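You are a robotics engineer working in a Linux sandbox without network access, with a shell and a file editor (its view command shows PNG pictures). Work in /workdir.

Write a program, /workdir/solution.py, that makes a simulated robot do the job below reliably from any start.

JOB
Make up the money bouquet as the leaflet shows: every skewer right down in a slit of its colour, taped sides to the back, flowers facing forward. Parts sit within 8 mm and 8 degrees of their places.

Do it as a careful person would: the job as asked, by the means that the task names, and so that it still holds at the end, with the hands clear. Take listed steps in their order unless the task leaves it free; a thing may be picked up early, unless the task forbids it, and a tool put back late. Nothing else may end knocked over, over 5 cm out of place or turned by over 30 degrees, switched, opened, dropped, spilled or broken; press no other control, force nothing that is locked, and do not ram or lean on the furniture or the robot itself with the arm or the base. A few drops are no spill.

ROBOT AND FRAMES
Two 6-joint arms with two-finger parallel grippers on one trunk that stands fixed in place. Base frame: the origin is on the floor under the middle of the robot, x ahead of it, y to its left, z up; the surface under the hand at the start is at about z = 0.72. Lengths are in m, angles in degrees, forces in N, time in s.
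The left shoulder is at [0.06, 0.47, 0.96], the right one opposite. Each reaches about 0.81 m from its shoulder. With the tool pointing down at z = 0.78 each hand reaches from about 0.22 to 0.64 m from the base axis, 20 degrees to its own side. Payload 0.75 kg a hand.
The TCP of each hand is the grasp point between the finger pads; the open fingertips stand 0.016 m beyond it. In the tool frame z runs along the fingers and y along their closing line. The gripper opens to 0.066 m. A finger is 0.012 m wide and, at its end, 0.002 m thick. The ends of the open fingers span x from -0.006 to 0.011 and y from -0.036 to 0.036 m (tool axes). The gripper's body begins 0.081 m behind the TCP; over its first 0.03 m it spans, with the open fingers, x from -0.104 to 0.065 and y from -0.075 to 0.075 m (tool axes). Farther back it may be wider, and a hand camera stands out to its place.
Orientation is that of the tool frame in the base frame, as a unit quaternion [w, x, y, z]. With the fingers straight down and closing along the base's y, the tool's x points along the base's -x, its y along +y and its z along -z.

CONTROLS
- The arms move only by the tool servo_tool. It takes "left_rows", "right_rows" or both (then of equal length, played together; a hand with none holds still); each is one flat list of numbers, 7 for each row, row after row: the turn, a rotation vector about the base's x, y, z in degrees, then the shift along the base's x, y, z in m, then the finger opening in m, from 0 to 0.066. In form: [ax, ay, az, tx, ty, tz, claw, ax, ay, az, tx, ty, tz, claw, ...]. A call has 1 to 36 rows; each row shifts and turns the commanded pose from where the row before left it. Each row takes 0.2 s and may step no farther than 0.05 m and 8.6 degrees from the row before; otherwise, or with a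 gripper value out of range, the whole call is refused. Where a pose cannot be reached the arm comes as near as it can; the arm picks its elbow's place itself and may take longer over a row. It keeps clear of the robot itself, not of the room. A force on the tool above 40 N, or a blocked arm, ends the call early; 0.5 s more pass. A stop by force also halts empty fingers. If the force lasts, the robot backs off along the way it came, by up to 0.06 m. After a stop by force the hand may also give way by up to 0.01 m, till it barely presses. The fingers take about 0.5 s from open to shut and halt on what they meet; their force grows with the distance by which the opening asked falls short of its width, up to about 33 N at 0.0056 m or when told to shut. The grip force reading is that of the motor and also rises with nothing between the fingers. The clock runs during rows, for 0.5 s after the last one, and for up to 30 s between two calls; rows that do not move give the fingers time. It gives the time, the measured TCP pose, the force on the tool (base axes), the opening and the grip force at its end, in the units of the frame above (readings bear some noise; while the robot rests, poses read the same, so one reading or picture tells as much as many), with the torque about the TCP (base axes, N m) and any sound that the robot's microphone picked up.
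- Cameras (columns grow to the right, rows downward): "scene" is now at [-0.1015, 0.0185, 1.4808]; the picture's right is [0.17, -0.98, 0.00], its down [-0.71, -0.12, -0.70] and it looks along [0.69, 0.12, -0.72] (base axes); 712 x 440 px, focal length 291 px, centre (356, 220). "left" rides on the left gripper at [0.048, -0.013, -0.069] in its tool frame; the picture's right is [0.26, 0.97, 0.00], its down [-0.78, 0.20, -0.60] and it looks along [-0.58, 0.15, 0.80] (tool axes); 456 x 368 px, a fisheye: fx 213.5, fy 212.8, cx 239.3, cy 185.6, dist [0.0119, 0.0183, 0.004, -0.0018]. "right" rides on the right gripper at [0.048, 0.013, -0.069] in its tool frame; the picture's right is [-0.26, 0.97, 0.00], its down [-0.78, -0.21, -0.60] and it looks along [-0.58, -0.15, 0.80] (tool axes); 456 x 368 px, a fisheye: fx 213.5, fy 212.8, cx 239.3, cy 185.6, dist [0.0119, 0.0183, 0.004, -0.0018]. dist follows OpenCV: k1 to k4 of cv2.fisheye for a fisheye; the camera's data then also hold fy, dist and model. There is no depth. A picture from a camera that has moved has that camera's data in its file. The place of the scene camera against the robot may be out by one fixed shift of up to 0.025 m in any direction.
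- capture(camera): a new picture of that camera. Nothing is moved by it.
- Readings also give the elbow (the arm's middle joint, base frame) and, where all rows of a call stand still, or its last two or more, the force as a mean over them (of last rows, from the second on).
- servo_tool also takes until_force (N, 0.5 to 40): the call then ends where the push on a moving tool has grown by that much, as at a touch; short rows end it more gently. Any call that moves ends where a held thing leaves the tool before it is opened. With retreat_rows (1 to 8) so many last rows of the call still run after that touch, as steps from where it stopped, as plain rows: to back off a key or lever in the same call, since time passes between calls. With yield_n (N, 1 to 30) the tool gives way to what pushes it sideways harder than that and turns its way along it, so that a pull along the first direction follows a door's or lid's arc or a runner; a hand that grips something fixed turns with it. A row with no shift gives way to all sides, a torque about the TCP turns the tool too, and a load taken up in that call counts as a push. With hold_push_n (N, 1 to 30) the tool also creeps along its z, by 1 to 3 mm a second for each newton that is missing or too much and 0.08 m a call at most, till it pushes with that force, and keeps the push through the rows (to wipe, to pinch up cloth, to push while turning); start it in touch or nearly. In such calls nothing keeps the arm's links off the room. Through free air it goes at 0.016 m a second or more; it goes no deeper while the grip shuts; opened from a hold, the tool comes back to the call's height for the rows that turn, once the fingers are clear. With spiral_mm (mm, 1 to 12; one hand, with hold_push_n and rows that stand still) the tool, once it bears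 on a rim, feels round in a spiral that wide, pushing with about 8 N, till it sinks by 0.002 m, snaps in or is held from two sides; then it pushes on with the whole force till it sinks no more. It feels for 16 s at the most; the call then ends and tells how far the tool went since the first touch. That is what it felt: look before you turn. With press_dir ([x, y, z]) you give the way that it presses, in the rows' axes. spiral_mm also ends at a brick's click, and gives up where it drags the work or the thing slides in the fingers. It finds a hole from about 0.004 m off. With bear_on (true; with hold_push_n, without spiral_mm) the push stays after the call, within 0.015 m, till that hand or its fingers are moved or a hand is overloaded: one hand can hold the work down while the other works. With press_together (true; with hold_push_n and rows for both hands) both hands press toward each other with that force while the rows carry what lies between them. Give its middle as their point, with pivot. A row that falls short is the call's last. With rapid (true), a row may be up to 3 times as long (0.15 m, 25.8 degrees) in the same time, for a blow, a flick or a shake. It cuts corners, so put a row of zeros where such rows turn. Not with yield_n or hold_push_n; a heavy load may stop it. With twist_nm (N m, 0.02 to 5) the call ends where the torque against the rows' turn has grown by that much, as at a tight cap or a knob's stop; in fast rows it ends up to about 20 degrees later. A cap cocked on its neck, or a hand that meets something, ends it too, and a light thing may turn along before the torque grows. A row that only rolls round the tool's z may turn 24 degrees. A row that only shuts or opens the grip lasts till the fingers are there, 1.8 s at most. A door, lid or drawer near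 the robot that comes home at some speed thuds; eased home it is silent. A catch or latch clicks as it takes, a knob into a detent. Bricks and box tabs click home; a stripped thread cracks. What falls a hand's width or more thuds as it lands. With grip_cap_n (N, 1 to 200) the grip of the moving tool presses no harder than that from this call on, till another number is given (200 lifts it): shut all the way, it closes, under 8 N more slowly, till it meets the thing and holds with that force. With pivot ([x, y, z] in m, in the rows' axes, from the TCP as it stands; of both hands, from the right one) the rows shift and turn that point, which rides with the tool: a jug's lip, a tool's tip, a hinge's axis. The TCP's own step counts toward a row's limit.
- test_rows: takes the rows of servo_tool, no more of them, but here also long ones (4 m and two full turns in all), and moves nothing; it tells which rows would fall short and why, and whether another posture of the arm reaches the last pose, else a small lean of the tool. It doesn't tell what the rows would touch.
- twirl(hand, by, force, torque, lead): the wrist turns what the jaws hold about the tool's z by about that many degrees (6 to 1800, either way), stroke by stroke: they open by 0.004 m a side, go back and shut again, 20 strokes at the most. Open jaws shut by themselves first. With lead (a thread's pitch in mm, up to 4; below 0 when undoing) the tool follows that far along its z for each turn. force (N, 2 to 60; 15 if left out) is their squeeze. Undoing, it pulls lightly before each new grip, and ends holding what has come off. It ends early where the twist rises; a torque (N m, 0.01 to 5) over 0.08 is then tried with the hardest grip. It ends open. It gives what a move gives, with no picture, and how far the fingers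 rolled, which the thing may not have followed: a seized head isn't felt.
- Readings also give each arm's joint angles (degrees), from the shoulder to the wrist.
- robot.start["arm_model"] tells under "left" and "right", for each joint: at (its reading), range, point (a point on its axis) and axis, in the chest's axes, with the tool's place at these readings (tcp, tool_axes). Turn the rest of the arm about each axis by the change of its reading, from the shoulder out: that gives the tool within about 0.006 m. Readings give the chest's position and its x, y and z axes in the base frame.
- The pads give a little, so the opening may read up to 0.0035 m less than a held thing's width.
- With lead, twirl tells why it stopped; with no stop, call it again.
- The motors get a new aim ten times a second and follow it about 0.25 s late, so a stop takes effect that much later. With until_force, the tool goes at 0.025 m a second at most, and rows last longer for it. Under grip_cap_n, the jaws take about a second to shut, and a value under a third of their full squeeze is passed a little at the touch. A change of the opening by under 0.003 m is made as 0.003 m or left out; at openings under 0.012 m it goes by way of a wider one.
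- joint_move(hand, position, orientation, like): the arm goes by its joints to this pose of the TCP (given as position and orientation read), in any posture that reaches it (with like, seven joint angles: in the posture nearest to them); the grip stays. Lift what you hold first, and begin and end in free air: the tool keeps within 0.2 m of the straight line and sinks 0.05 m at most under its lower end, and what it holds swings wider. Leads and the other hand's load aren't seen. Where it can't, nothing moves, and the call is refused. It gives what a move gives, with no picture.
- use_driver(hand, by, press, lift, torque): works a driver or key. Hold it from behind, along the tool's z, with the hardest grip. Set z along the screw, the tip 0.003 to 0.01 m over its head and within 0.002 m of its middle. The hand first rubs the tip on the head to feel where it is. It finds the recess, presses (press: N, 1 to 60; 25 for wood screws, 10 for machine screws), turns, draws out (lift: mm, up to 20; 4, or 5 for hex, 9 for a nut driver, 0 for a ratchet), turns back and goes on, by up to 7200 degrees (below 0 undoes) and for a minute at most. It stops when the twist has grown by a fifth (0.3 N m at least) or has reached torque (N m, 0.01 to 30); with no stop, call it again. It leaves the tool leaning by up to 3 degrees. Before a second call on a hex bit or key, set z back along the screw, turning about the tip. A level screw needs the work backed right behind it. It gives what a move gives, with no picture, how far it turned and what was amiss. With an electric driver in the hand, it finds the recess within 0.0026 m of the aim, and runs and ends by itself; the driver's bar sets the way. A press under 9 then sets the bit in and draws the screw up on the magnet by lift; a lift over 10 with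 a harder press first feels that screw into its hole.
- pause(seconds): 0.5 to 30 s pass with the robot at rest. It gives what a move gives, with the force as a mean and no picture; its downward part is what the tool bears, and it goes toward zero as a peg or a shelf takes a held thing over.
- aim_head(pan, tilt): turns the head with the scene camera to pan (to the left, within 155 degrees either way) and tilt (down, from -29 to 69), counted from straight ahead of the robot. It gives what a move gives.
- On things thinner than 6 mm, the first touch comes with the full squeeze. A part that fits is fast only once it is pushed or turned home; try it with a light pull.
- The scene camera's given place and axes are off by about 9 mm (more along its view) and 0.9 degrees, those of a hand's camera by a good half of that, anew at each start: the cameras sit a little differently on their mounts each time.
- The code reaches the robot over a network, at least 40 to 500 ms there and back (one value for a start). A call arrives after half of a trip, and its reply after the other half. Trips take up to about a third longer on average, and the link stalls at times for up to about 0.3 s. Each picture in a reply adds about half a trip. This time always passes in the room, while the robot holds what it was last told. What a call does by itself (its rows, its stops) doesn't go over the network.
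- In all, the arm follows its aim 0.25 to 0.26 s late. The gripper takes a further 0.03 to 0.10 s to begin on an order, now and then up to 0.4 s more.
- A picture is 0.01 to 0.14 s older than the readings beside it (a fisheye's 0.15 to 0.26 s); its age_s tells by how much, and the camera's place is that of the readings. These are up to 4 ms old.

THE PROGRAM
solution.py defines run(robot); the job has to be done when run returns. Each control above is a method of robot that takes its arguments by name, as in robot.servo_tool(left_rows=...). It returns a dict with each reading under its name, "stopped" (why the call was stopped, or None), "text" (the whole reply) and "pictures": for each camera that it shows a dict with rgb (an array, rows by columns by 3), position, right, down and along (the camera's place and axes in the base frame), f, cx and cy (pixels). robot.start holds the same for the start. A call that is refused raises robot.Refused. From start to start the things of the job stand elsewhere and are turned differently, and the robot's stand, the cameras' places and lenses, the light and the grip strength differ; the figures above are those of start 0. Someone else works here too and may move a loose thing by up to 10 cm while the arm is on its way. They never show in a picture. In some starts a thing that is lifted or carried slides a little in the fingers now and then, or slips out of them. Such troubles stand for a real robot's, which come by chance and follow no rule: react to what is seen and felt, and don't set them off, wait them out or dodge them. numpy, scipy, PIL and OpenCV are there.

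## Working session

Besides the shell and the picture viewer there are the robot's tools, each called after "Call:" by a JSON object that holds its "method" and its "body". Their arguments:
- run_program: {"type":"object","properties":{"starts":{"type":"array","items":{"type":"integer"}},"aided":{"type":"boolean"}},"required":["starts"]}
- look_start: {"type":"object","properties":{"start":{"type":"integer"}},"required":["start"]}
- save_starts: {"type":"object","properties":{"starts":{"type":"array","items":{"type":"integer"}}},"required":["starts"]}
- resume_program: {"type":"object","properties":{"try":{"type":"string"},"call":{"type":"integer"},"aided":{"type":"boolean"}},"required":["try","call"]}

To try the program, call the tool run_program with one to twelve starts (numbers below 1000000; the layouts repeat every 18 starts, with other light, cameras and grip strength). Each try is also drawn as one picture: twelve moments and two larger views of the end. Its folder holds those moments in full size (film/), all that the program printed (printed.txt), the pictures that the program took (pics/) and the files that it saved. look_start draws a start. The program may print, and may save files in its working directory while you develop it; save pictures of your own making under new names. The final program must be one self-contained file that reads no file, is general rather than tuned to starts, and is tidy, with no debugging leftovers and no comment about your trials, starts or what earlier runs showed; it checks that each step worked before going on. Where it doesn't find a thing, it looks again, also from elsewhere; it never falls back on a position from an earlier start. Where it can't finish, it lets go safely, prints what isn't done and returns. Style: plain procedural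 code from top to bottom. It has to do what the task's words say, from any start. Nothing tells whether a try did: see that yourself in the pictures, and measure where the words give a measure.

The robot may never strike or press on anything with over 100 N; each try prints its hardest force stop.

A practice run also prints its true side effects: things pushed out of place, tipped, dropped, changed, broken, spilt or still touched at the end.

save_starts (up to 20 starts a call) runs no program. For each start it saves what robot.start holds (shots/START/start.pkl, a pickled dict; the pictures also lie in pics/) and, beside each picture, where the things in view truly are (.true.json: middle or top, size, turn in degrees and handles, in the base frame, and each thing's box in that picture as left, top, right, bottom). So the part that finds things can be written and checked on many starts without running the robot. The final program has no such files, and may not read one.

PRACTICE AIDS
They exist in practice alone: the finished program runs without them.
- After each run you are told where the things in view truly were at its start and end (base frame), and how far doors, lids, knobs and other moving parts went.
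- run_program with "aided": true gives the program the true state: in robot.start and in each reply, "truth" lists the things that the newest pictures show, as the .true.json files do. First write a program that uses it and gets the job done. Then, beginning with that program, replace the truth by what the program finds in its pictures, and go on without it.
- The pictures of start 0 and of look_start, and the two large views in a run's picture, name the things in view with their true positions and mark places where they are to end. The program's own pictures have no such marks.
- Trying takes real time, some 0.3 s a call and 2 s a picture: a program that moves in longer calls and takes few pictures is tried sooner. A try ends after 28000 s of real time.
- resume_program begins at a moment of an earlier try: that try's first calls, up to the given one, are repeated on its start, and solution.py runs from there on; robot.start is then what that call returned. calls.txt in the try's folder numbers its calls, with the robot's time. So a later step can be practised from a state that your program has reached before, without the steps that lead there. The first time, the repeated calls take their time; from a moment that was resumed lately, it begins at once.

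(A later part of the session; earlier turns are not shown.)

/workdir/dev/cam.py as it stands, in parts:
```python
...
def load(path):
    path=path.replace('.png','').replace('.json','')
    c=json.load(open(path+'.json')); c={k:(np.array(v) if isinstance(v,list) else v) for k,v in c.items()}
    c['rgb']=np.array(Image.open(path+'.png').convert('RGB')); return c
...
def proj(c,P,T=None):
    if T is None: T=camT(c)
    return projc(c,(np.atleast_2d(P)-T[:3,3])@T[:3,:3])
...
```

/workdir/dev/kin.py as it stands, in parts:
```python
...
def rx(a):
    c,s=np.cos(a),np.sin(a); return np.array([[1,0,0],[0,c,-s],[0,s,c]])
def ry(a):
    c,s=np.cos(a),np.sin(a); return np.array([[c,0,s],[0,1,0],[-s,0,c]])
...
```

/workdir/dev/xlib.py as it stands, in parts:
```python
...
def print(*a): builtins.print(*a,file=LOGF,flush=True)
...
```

```bash
cd /workdir; cat > dev/t10.py <<'EOF'
import sys,glob; sys.path.insert(0,'/workdir/dev')
from kin import *; from cam import *
from PIL import ImageDraw
fs=['runs/003_start0/pics/013_right','runs/003_start0/pics/016_right','runs/004_start0/pics/012_left','runs/005_start0/pics/104_right']
M=Image.new('RGB',(1400,1120))
for n,(f,w) in enumerate(zip(fs,(0.0659,0.0061,0.0659,0.03))):
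    c=load(f); s=1 if 'left' in f else -1
    X=np.eye(4); X[:3]=[[s*0.2560,-0.7755,-0.5771,0.0475],[0.9667,s*0.2054,s*0.1525,-s*0.013],[0,-0.597,0.8022,-0.0695]]
    g=255*(c['rgb']/255.)**0.5
    im=Image.fromarray(g.astype(np.uint8)).crop((140,100,340,260)).resize((700,560),Image.BICUBIC); d=ImageDraw.Draw(im)
    for sy in (-1,1):
        P=np.array([[-0.006,sy*w/2,0.016],[0.006,sy*w/2,0.016],[0.006,sy*(w/2+0.002),0.016],[-0.006,sy*(w/2+0.002),0.016],[-0.006,sy*w/2,0.016]])
        uv=(proj(c,P,X)-[140,100]+0.5)*3.5; d.line([tuple(u) for u in uv],fill=(255,0,0))
    M.paste(im,((n%2)*700,(n//2)*560))
M.save('pics/z.png')
EOF
python3 dev/t10.py
```

```text
(no output)
```

View /workdir/pics/z.png

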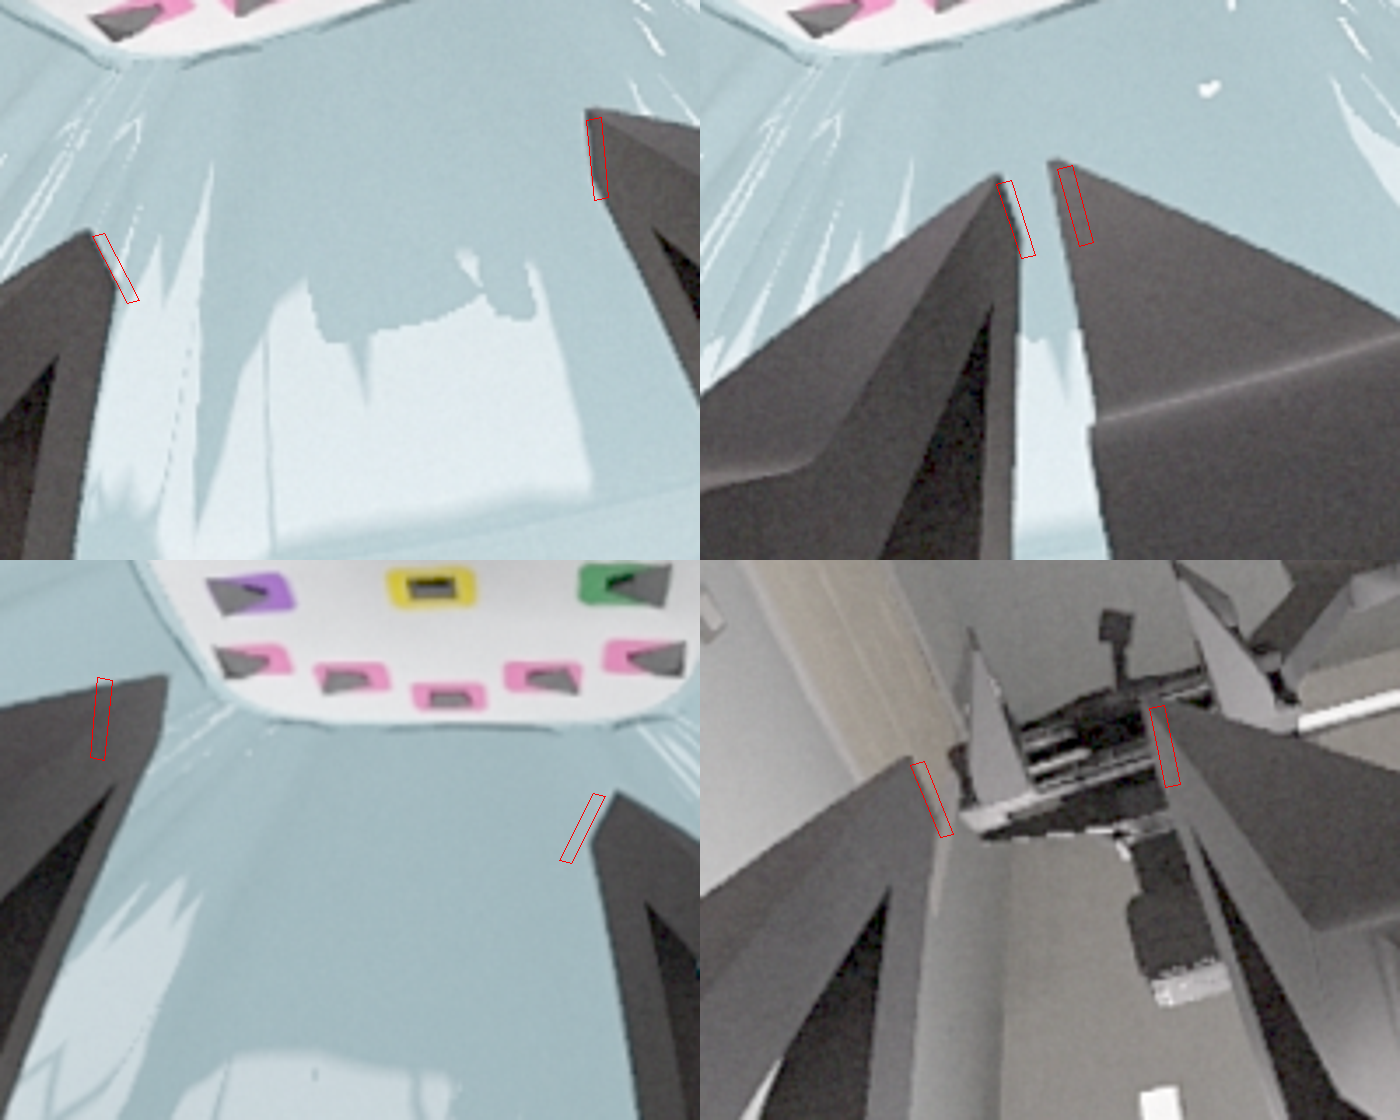

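```bash
cd /workdir; cat > dev/t11.py <<'EOF'
import sys; sys.path.insert(0,'/workdir/dev')
from kin import *; from cam import *
import pickle
from scipy.optimize import least_squares
np.set_printoptions(precision=2,suppress=True,linewidth=200)
M=np.load('dev/plate.npy'); out,C,hs=pickle.load(open('dev/p2.pkl','rb'))
xs=np.arange(50,-45,-.2); ys=np.arange(60,-60,-.2); X,Y=np.meshgrid(xs,ys,indexing='ij')
init=[(5,30),(9,15),(11,0),(9,-15),(5,-30),(0,22),(0,0),(0,-20),(-8,33),(-15,8),(-15,-10),(-8,-33)]
def sm(d): return 1/(1+np.exp(np.clip(d/0.17,-30,30)))
vis=M.copy()
for order in (0,1):
  for i in range(12):
    x=X-C[i,0]*1000; y=Y-C[i,1]*1000; w=(abs(x)<8)&(abs(y)<11.5); x=x[w]; y=y[w]; I=M[w]
    def masks(p):
        b,f=np.radians(p[:2]); R=ry(b)@rx(-f) if order==0 else rx(-f)@ry(b)
        L=np.c_[x-p[2],y-p[3],0*x]@R
        a=np.clip(L[:,2],-1.5,p[4]); fun=sm(abs(L[:,0])-3.1-a)*sm(abs(L[:,1])-4.6-a)
        qx=abs(x-p[2])-5.5+2.2; qy=abs(y-p[3])-8.5+2.2; mk=sm(np.hypot(np.maximum(qx,0),np.maximum(qy,0))-2.2)
        thr=sm(abs(L[:,0])-1.6)*sm(abs(L[:,1])-3.1)
        return np.c_[fun*(1-thr),fun*thr,mk*(1-fun),(1-mk)*(1-fun)]
    def res(p):
        A=masks(p); return np.r_[(A@np.linalg.lstsq(A,I,rcond=None)[0]-I).ravel(),(p[4]-4)*30]
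    r=least_squares(res,[*init[i],0,0,4],loss='soft_l1',f_scale=15); print(order,i,r.x,round(r.cost/1e4),C[i,:2]*1000+r.x[2:4],np.linalg.lstsq(masks(r.x),I,rcond=None)[0][2].round())
EOF
python3 dev/t11.py
```

```text
0 0 [12.69 30.25 -0.48  0.15  3.23] 124 [19.75 42.27] [219. 102. 152.]
0 1 [13.65 15.76 -0.42  0.13  3.19] 125 [27.36 21.21] [220. 103. 153.]
0 2 [14.9   0.35 -0.23  0.13  4.  ] 124 [35.15  0.14] [224. 106. 161.]
0 3 [ 12.93 -15.52  -0.32   0.07   3.08] 118 [ 27.45 -21.  ] [228. 111. 167.]
0 4 [ 12.14 -29.58  -0.45   0.08   3.18] 140 [ 19.77 -42.02] [233. 110. 167.]
0 5 [ 0.71 22.51 -0.48  0.02  3.43] 102 [-1.61 35.98] [ 59. 134.  71.]
0 6 [ 1.39  0.26 -0.58  0.04  4.  ] 123 [-0.58  0.04] [222. 199.  48.]
0 7 [  1.08 -21.46  -0.4    0.06   4.03] 88 [ -1.56 -35.89] [139.  79. 185.]
0 8 [-16.36  35.21  -0.44   0.06   3.13] 126 [-22.85  38.92] [212.  54.  52.]
0 9 [-16.94   6.04  -0.44  -0.     4.  ] 62 [-24.77  11.92] [ 77. 139. 215.]
0 10 [-18.46  -8.79  -0.32   0.     4.  ] 83 [-24.72 -15.95] [59. 56. 59.]
0 11 [-16.87 -37.32  -0.32   0.01   3.06] 163 [-22.68 -38.79] [236. 147.  57.]
1 0 [ 7.96 34.45 -0.44  0.2   2.87] 189 [19.78 42.32] [217. 101. 151.]
1 1 [12.37 15.74 -0.46  0.21  3.21] 137 [27.32 21.29] [218. 102. 152.]
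1 2 [14.89  0.31 -0.23  0.13  4.  ] 124 [35.15  0.14] [224. 106. 161.]
1 3 [ 11.89 -15.55  -0.36   0.     3.11] 129 [ 27.41 -21.06] [227. 111. 166.]
1 4 [  8.53 -32.83  -0.46  -0.01   2.86] 193 [ 19.76 -42.1 ] [230. 109. 165.]
1 5 [ 0.76 22.5  -0.48  0.02  3.44] 102 [-1.62 35.98] [ 59. 134.  71.]
1 6 [ 1.39  0.26 -0.58  0.04  4.  ] 123 [-0.58  0.04] [222. 199.  48.]
1 7 [  1.23 -21.46  -0.42   0.06   4.03] 87 [ -1.58 -35.9 ] [139.  79. 185.]
1 8 [-8.93 40.22 -0.45  0.05  2.76] 254 [-22.86  38.91] [210.  54.  52.]
1 9 [-16.66   5.62  -0.44   0.03   4.  ] 67 [-24.76  11.95] [ 77. 138. 214.]
1 10 [-16.2   -9.94  -0.33  -0.     4.  ] 90 [-24.73 -15.95] [58. 56. 59.]
1 11 [ -7.83 -41.03  -0.38   0.     2.79] 336 [-22.73 -38.8 ] [233. 145.  56.]
```

```bash
cd /workdir; ls; ls dev runs; cat dev/kin.py; cat dev/cam.py; cat dev/xlib.py
```

```text
dev
pics
runs
shots
solution.py
start0
truths.txt
dev:
cal.pkl
cam.py
e1.py
e2.py
e3.py
kin.py
mont.py
p0.pkl
p1.pkl
p2.pkl
plate.npy
t1.py
t10.py
t11.py
t2.py
t3.py
t4.py
t5.py
t6.py
t7.py
t8.py
t9.py
xlib.py

runs:
002_start6
003_start0
004_start0
004_start4
004_start9
005_start0
import numpy as np
from scipy.spatial.transform import Rotation as Rot
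SIDE={'left':1.0,'right':-1.0}
UPPER=np.hypot(0.3,0.06); BEND=np.arctan2(0.06,0.3); FORE=0.3; HAND=0.2
LO=np.radians([-175,-104,2,-175,-105,-175]); HI=np.radians([175,70,178,175,126,175])
def rx(a):
    c,s=np.cos(a),np.sin(a); return np.array([[1,0,0],[0,c,-s],[0,s,c]])
def ry(a):
    c,s=np.cos(a),np.sin(a); return np.array([[c,0,s],[0,1,0],[-s,0,c]])
def rz(a):
    c,s=np.cos(a),np.sin(a); return np.array([[c,-s,0],[s,c,0],[0,0,1]])
LEVEL=np.array([[0,0,1.],[0,1,0],[-1,0,0]])
def fk(h,q):
    s=SIDE[h]; sh=np.array([0.06,0.47*s,0.96])
    R1=rz(-s*q[0]); R2=R1@ry(q[1]); el=sh+R2@[0.06,0,0.3]
    R3=R2@ry(q[2]-np.pi/2); wr=el+R3@[FORE,0,0]
    R6=R3@rx(-s*q[3])@ry(q[4])@rx(-s*q[5])
    T=np.eye(4); T[:3,:3]=R6@LEVEL; T[:3,3]=wr+R6@[HAND,0,0]
    return T,el,wr
def ik(h,T):
    s=SIDE[h]; sh=np.array([0.06,0.47*s,0.96])
    R6=T[:3,:3]@LEVEL.T; w=T[:3,3]-HAND*R6[:,0]-sh
    d=np.linalg.norm(w)
    if d>UPPER+FORE-1e-4 or d<0.05: return []
    az=np.arctan2(w[1],w[0]); el=np.arctan2(w[2],np.hypot(w[0],w[1]))
    a=np.arccos((UPPER**2+d*d-FORE**2)/(2*UPPER*d)); b=np.arccos((FORE**2+d*d-UPPER**2)/(2*FORE*d))
    q2=np.pi/2-(el+a)-BEND; q3=(b-el)+np.pi/2-q2
    M=(rz(az)@ry(q2+q3-np.pi/2)).T@R6
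    out=[]
    for sg in (1,-1):
        q5=sg*np.arccos(np.clip(M[0,0],-1,1))
        a4=np.arctan2(sg*M[1,0],-sg*M[2,0]); a6=np.arctan2(sg*M[0,1],sg*M[0,2])
        q=np.array([-s*az,q2,q3,-s*a4,q5,-s*a6])
        if np.all(q>=LO) and np.all(q<=HI): out.append(q)
    return out
def q6(j): return np.radians([j[0],j[1],j[3],j[4],j[5],j[6]])
def poseT(r,h):
    q=r[h+'_orientation']; T=np.eye(4); T[:3,:3]=Rot.from_quat([q[1],q[2],q[3],q[0]]).as_matrix(); T[:3,3]=r[h+'_position']; return T
import numpy as np, json, cv2
from PIL import Image
def load(path):
    path=path.replace('.png','').replace('.json','')
    c=json.load(open(path+'.json')); c={k:(np.array(v) if isinstance(v,list) else v) for k,v in c.items()}
    c['rgb']=np.array(Image.open(path+'.png').convert('RGB')); return c
def camT(c):
    T=np.eye(4); R=np.array([c['right'],c['down'],c['along']]).T; u,_,v=np.linalg.svd(R); T[:3,:3]=u@v; T[:3,3]=c['position']; return T
def projc(c,P):
    P=np.atleast_2d(P)
    if 'dist' not in c: return np.stack([c['cx']+c['f']*P[:,0]/P[:,2],c['cy']+c['f']*P[:,1]/P[:,2]],1)
    r=np.hypot(P[:,0],P[:,1])+1e-12; t=np.arctan2(r,P[:,2]); k=c['dist']; t2=t*t
    d=t*(1+t2*(k[0]+t2*(k[1]+t2*(k[2]+t2*k[3]))))/r
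    return np.stack([c['cx']+c['f']*d*P[:,0],c['cy']+c['fy']*d*P[:,1]],1)
def proj(c,P,T=None):
    if T is None: T=camT(c)
    return projc(c,(np.atleast_2d(P)-T[:3,3])@T[:3,:3])
def rayc(c,uv):
    uv=np.atleast_2d(uv).astype(float); x=(uv[:,0]-c['cx'])/c['f']; y=(uv[:,1]-c['cy'])/c.get('fy',c['f'])
    if 'dist' not in c:
        d=np.stack([x,y,np.ones_like(x)],1); return d/np.linalg.norm(d,axis=1)[:,None]
    r=np.hypot(x,y)+1e-12; t=r.copy(); k=c['dist']
    for _ in range(8):
        t2=t*t; t=r/(1+t2*(k[0]+t2*(k[1]+t2*(k[2]+t2*k[3]))))
    return np.stack([np.sin(t)*x/r,np.sin(t)*y/r,np.cos(t)],1)
def ray(c,uv,T=None):
    if T is None: T=camT(c)
    return rayc(c,uv)@T[:3,:3].T
def tri(os_,ds):
    A=np.zeros((3,3)); b=np.zeros(3)
    for o,d in zip(os_,ds):
        M=np.eye(3)-np.outer(d,d); A+=M; b+=M@o
    return np.linalg.solve(A,b)
import numpy as np, time, json, pickle
from scipy.spatial.transform import Rotation as Rot
np.set_printoptions(precision=4, suppress=True, linewidth=200)
S = {}
def q2R(q): return Rot.from_quat([q[1],q[2],q[3],q[0]]).as_matrix()
def R2q(R):
    q=Rot.from_matrix(R).as_quat(); return [float(q[3]),float(q[0]),float(q[1]),float(q[2])]
def toolR(az,pitch,roll=0):
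    """az: heading of tool z, pitch: down from level; roll 0: camera under the fingers"""
    R0=np.array([[0,0,1.],[0,1,0],[-1,0,0]])
    return Rot.from_euler('ZYX',[az,pitch,roll],degrees=True).as_matrix()@R0
def init(robot):
    S['robot']=robot; S['last']=robot.start; S['log']=[]
    for h in ('left','right'):
        S[h]=[np.array(robot.start[h+'_position']),q2R(robot.start[h+'_orientation']),robot.start[h+'_opening']]
def pose(h): return np.array(S['last'][h+'_position']),q2R(S['last'][h+'_orientation'])
def note(r,tag=''):
    S['last']=r
    S['log'].append((tag,{k:v for k,v in r.items() if k!='pictures'}))
def move(h,p,R=None,claw=None,step=0.03,turn=7,hold=1,**kw):
    p0,R0,c0=S[h]
    if R is None: R=R0
    if p is None: p=p0
    if claw is None: claw=c0
    claw=min(claw,0.066)
    p=np.array(p,float)
    rv=Rot.from_matrix(R@R0.T).as_rotvec(degrees=True)
    n=int(max(1,np.ceil(np.linalg.norm(p-p0)/step),np.ceil(np.linalg.norm(rv)/turn)))
    rows=[[*(rv/n),*((p-p0)/n),claw]]*n+[[0,0,0,0,0,0,claw]]*hold
    for i in range(0,len(rows),36):
        r=S['robot'].servo_tool(**{h+'_rows':[float(x) for row in rows[i:i+36] for x in row]},**kw)
        note(r,'move')
        if r['stopped']: print('STOPPED',r['stopped']); break
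    S[h]=[p,R,claw]
    pm,Rm=pose(h)
    print(h,'cmd',p,'err mm',(pm-p)*1000,'rot',Rot.from_matrix(Rm@R.T).as_rotvec(degrees=True).round(1),'F',r[h+'_force'],'q',r[h+'_joint angles'],'open',r[h+'_opening'],'t',r['time'],'pics',list(r.get('pictures',{})))
    return r
def cap(c):
    r=S['robot'].capture(camera=c); S['log'].append(('cap '+c,{k:v for k,v in r.items() if k!='pictures'})); return r
def dump():
    pickle.dump(S['log'],open('log.pkl','wb'))
def mkT(p,R):
    T=np.eye(4); T[:3,:3]=R; T[:3,3]=p; return T
def rows_to(h,Ts,claw):
    p0,R0,_=S[h]; rows=[]
    for T in Ts:
        rows.append([*Rot.from_matrix(T[:3,:3]@R0.T).as_rotvec(degrees=True),*(T[:3,3]-p0),claw]); p0,R0=T[:3,3],T[:3,:3]
    return rows
def play(h,Ts,claw=None,hold=1,quiet=False,**kw):
    if claw is None: claw=min(S[h][2],0.066)
    rows=rows_to(h,Ts,claw)+[[0,0,0,0,0,0,claw]]*hold
    ok=True
    for i in range(0,len(rows),36):
        r=S['robot'].servo_tool(**{h+'_rows':[float(x) for row in rows[i:i+36] for x in row]},**kw); note(r,'move')
        bad=[k for k in r if 'out of reach' in k]
        if r['stopped'] or bad:
            print('STOPPED',r['stopped'],[r[k] for k in bad]); ok=False; break
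    pm,Rm=pose(h)
    if Ts: S[h]=[Ts[-1][:3,3].copy(),Ts[-1][:3,:3].copy(),claw]
    else: S[h][2]=claw
    if not quiet: print(h,'cmd',S[h][0],'err',((pm-S[h][0])*1000).round(1),Rot.from_matrix(Rm@S[h][1].T).as_rotvec(degrees=True).round(1),'F',r[h+'_force'],'open',r[h+'_opening'],r[h+'_gripper_force'],'t',r['time'],r.get('sound',''))
    if not ok: S[h]=[pm,Rm,claw]
    return ok
def ik1(h,T):
    s=[q for q in ik(h,T) if q[4]>0.15]
    return s[0] if s else None
def jgo(h,T,claw=None,**kw):
    qa=ik1(h,mkT(S[h][0],S[h][1])); qb=ik1(h,T)
    if qa is None: qa=q6(S['last'][h+'_joint angles'])
    if qb is None: print('no ik',T[:3,3]); return False
    n=1
    while True:
        Ts=[fk(h,qa+(qb-qa)*(i+1)/n)[0] for i in range(n)]
        a=np.array(rows_to(h,Ts,0))
        if np.linalg.norm(a[:,:3],axis=1).max()<7.5 and np.linalg.norm(a[:,3:6],axis=1).max()<0.04 and np.abs(qb-qa).max()/n<0.17: break
        n+=1
    return play(h,Ts,claw,**kw)
def lgo(h,T,claw=None,step=0.02,turn=5,**kw):
    p0,R0,_=S[h]; rv=Rot.from_matrix(T[:3,:3]@R0.T).as_rotvec(); d=T[:3,3]-p0
    n=int(max(1,np.ceil(np.linalg.norm(d)/step),np.ceil(np.degrees(np.linalg.norm(rv))/turn)))
    return play(h,[mkT(p0+d*(i+1)/n,Rot.from_rotvec(rv*(i+1)/n).as_matrix()@R0) for i in range(n)],claw,**kw)
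def foot_of(r):
    owl=[x for x in r['truth'] if 'owl' in x['name']][0]['centre']; return np.array([owl[0]+0.111,owl[1]+0.225,0])
import builtins
LOGF=open('log.txt','w')
def print(*a): builtins.print(*a,file=LOGF,flush=True)
def jmove(h,T):
    q=np.degrees(ik1(h,T)); like=[q[0],q[1],0,q[2],q[3],q[4],q[5]]
    r=S['robot'].joint_move(hand=h,position=[float(x) for x in T[:3,3]],orientation=R2q(T[:3,:3]),like=[float(x) for x in like]); note(r,'move')
    S[h]=[T[:3,3].copy(),T[:3,:3].copy(),S[h][2]]; print('jmove',h,(np.array(r[h+'_position'])-T[:3,3])*1000,r['time'])
_note=note
def note(r,tag=''):
    _note(r,tag)
def mark(h): S['log'].append(('cmd',dict(h=h,T=mkT(S[h][0],S[h][1]),r={k:v for k,v in S['last'].items() if k not in('pictures','truth','text')})))
```

View /workdir/start0/pics/000_scene.png

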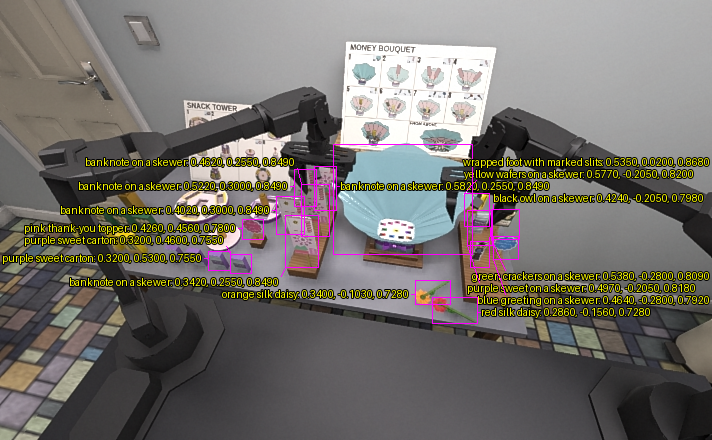

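```bash
cd /workdir; ls runs/003_start0 runs/003_start0/pics | head -80; cat dev/e3.py | head -60; cat shots/0/pics/000_scene.true.json | head -c 3000; cat dev/mont.py
```

```text
runs/003_start0:
calls.txt
film
film.png
log.pkl
pics
printed.txt
solution.py

runs/003_start0/pics:
000_left.json
000_left.png
000_right.json
000_right.png
000_scene.json
000_scene.png
003_right.json
003_right.png
006_right.json
006_right.png
008_right.json
008_right.png
010_right.json
010_right.png
013_right.json
013_right.png
014_scene.json
014_scene.png
016_right.json
016_right.png
020_right.json
020_right.png
022_right.json
022_right.png
024_right.json
024_right.png
028_right.json
028_right.png
030_right.json
030_right.png
031_scene.json
031_scene.png
034_left.json
034_left.png
036_scene.json
036_scene.png
def run(robot):
    init(robot); foot=foot_of(robot.start); P=foot+[-0.046,0,0.80]
    park={h:mkT([0.25,0.5*SIDE[h],1.15],toolR(-30*SIDE[h],60)) for h in SIDE}
    for h in SIDE:
        lgo(h,mkT(S[h][0]+[-0.03,0.03*SIDE[h],0.02],S[h][1])); jmove(h,park[h]); mark(h)
    h='right'
    jgo(h,mkT([0.33,-0.1,1.1],toolR(30,50))); mark(h)
    T=mkT(P+[-0.03,0,0.12],toolR(0,30)); jgo(h,T); mark(h); q0=ik1(h,T)
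    for k in range(3):
        r=robot.pause(seconds=1); note(r,'move'); mark(h)
    seq=[0.25]*8+[-0.25]*16+[0.25]*14+[-1.5]+[-0.1]*10+[-1]+[3]+[0.1]*8
    q=q0.copy()
    for d in seq:
        q=q+np.radians(d)*np.array([1,1,-1,1,1,1]); play(h,[fk(h,q)[0]],hold=1); mark(h)
    jgo(h,mkT([0.33,-0.1,1.1],toolR(30,50))); mark(h)
    # gripper pictures
    jgo('right',mkT([0.30,-0.06,1.12],toolR(90,0)),claw=0.066)
    for T in (mkT([0.30,0.10,1.16],toolR(-90,50)),mkT([0.26,0.05,1.22],toolR(-80,85))):
        jgo('left',T,hold=2); cap('left'); cap('right')
    for roll in (90,180-20):
        jgo('right',mkT([0.30,-0.06,1.12],toolR(90,0,roll*0.999)),hold=2); cap('left'); cap('scene')
    jgo('right',mkT([0.30,-0.06,1.12],toolR(90,0,0)),hold=2); cap('scene')
    for c in (0.05,0.03,0.015,0.0):
        play('right',[],claw=c,hold=4); cap('right')
    cap('left')
    for c in (0.03,0.0,0.066):
        play('left',[],claw=c,hold=4); cap('left')
    dump()
{"time_s": 0.0, "things": [{"name": "banknote on a skewer", "centre": [0.342, 0.255, 0.849], "size": [0.065, 0.004, 0.246], "yaw": -90.0, "tilt": 1, "foot_top_z": [0.726, 0.972], "box": [285, 215, 318, 267]}, {"name": "banknote on a skewer", "centre": [0.402, 0.3, 0.849], "size": [0.065, 0.004, 0.246], "yaw": -90.0, "tilt": 1, "foot_top_z": [0.726, 0.972], "box": [276, 196, 304, 234]}, {"name": "banknote on a skewer", "centre": [0.462, 0.255, 0.849], "size": [0.065, 0.004, 0.246], "yaw": -90.0, "tilt": 1, "foot_top_z": [0.726, 0.972], "box": [301, 184, 329, 236]}, {"name": "banknote on a skewer", "centre": [0.522, 0.3, 0.849], "size": [0.065, 0.004, 0.246], "yaw": -90.0, "tilt": 1, "foot_top_z": [0.726, 0.972], "box": [294, 169, 316, 206]}, {"name": "banknote on a skewer", "centre": [0.582, 0.255, 0.849], "size": [0.065, 0.004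, 0.246], "yaw": -90.0, "tilt": 1, "foot_top_z": [0.726, 0.972], "box": [314, 166, 336, 210]}, {"name": "yellow wafers on a skewer", "centre": [0.577, -0.205, 0.82], "size": [0.05, 0.015, 0.189], "yaw": -90.0, "tilt": 1, "foot_top_z": [0.726, 0.915], "box": [464, 193, 489, 226]}, {"name": "green crackers on a skewer", "centre": [0.538, -0.28, 0.809], "size": [0.05, 0.015, 0.167], "yaw": -90.0, "tilt": 1, "foot_top_z": [0.726, 0.893], "box": [491, 209, 519, 239]}, {"name": "purple sweet on a skewer", "centre": [0.497, -0.205, 0.818], "size": [0.036, 0.015, 0.185], "yaw": -90.0, "tilt": 1, "foot_top_z": [0.726, 0.911], "box": [467, 210, 492, 245]}, {"name": "blue greeting on a skewer", "centre": [0.464, -0.28, 0.792], "size": [0.058, 0.004, 0.132], "yaw": -90.0, "tilt": 1, "foot_top_z": [0.726, 0.858], "box": [493, 236, 518, 259]}, {"name": "black owl on a skewer", "centre": [0.424, -0.205, 0.798], "size": [0.031, 0.004, 0.145], "yaw": -90.0, "tilt": 1, "foot_top_z": [0.726, 0.871], "box": [470, 241, 489, 267]}, {"name": "red silk daisy", "centre": [0.286, -0.156, 0.728], "size": [0.04, 0.016, 0.12], "yaw": 157.0, "tilt": 90, "foot_top_z": [0.72, 0.736], "box": [432, 297, 477, 323]}, {"name": "orange silk daisy", "centre": [0.34, -0.103, 0.728], "size": [0.04, 0.016, 0.12], "yaw": -139.0, "tilt": 90, "foot_top_z": [0.72, 0.736], "box": [415, 280, 450, 304]}, {"name": "wrapped foot with marked slits", "centre": [0.535, 0.02, 0.868], "size": [0.417, 0.223, 0.272], "yaw": -90.0, "tilt": 0, "foot_top_z": [0.732, 1.004], "box": [333, 144, 472, 254]}, {"name": "pink thank-you topper", "centre": [0.426, 0.456, 0.78], "size": [0.062, 0.005, 0.109], "yaw": -90.0, "tilt": 1, "foot_top_z": [0.725, 0.836], "box": [242, 219, 263, 239]}, {"name": "purple sweet carton", "centre": [0.32,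 0.46, 0.755], "size": [0.038, 0.016, 0.07], "yaw": -90.0, "tilt": 0, "foot_top_z": [0.72, 0.79], "box": [230, 254, 251, 273]}, {"name": "purple sweet carton", "centre": [0.32, 0.53, 0.755], "size": [0.038, 0.016, 0.07], "yaw": -90.0, "tilt": 0, "foot_top_z": [0.72, 0.79], "box": [208, 251, 230, 270]}]}import sys
from PIL import Image, ImageDraw
def mont(files,out,cols=3,scale=1,rot=False,crop=None):
    ims=[]
    for f in files:
        im=Image.open(f).convert('RGB')
        if crop: im=im.crop(crop)
        if rot and 'scene' not in f: im=im.rotate(180)
        if scale!=1: im=im.resize((int(im.width*scale),int(im.height*scale)),Image.BICUBIC)
        ImageDraw.Draw(im).text((2,2),f.split('/')[-1],fill=(255,255,0))
        ims.append(im)
    w=max(i.width for i in ims); h=max(i.height for i in ims)
    M=Image.new('RGB',(w*cols,h*((len(ims)+cols-1)//cols)))
    for i,im in enumerate(ims): M.paste(im,((i%cols)*w,(i//cols)*h))
    M.save(out)
if __name__=='__main__':
    import argparse
    a=argparse.ArgumentParser(); a.add_argument('f',nargs='+'); a.add_argument('-o',default='/workdir/pics/z.png'); a.add_argument('-c',type=int,default=3); a.add_argument('-s',type=float,default=1); a.add_argument('-r',action='store_true'); a.add_argument('--crop')
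    a=a.parse_args(); mont(a.f,a.o,a.c,a.s,a.r,tuple(map(int,a.crop.split(','))) if a.crop else None)
```

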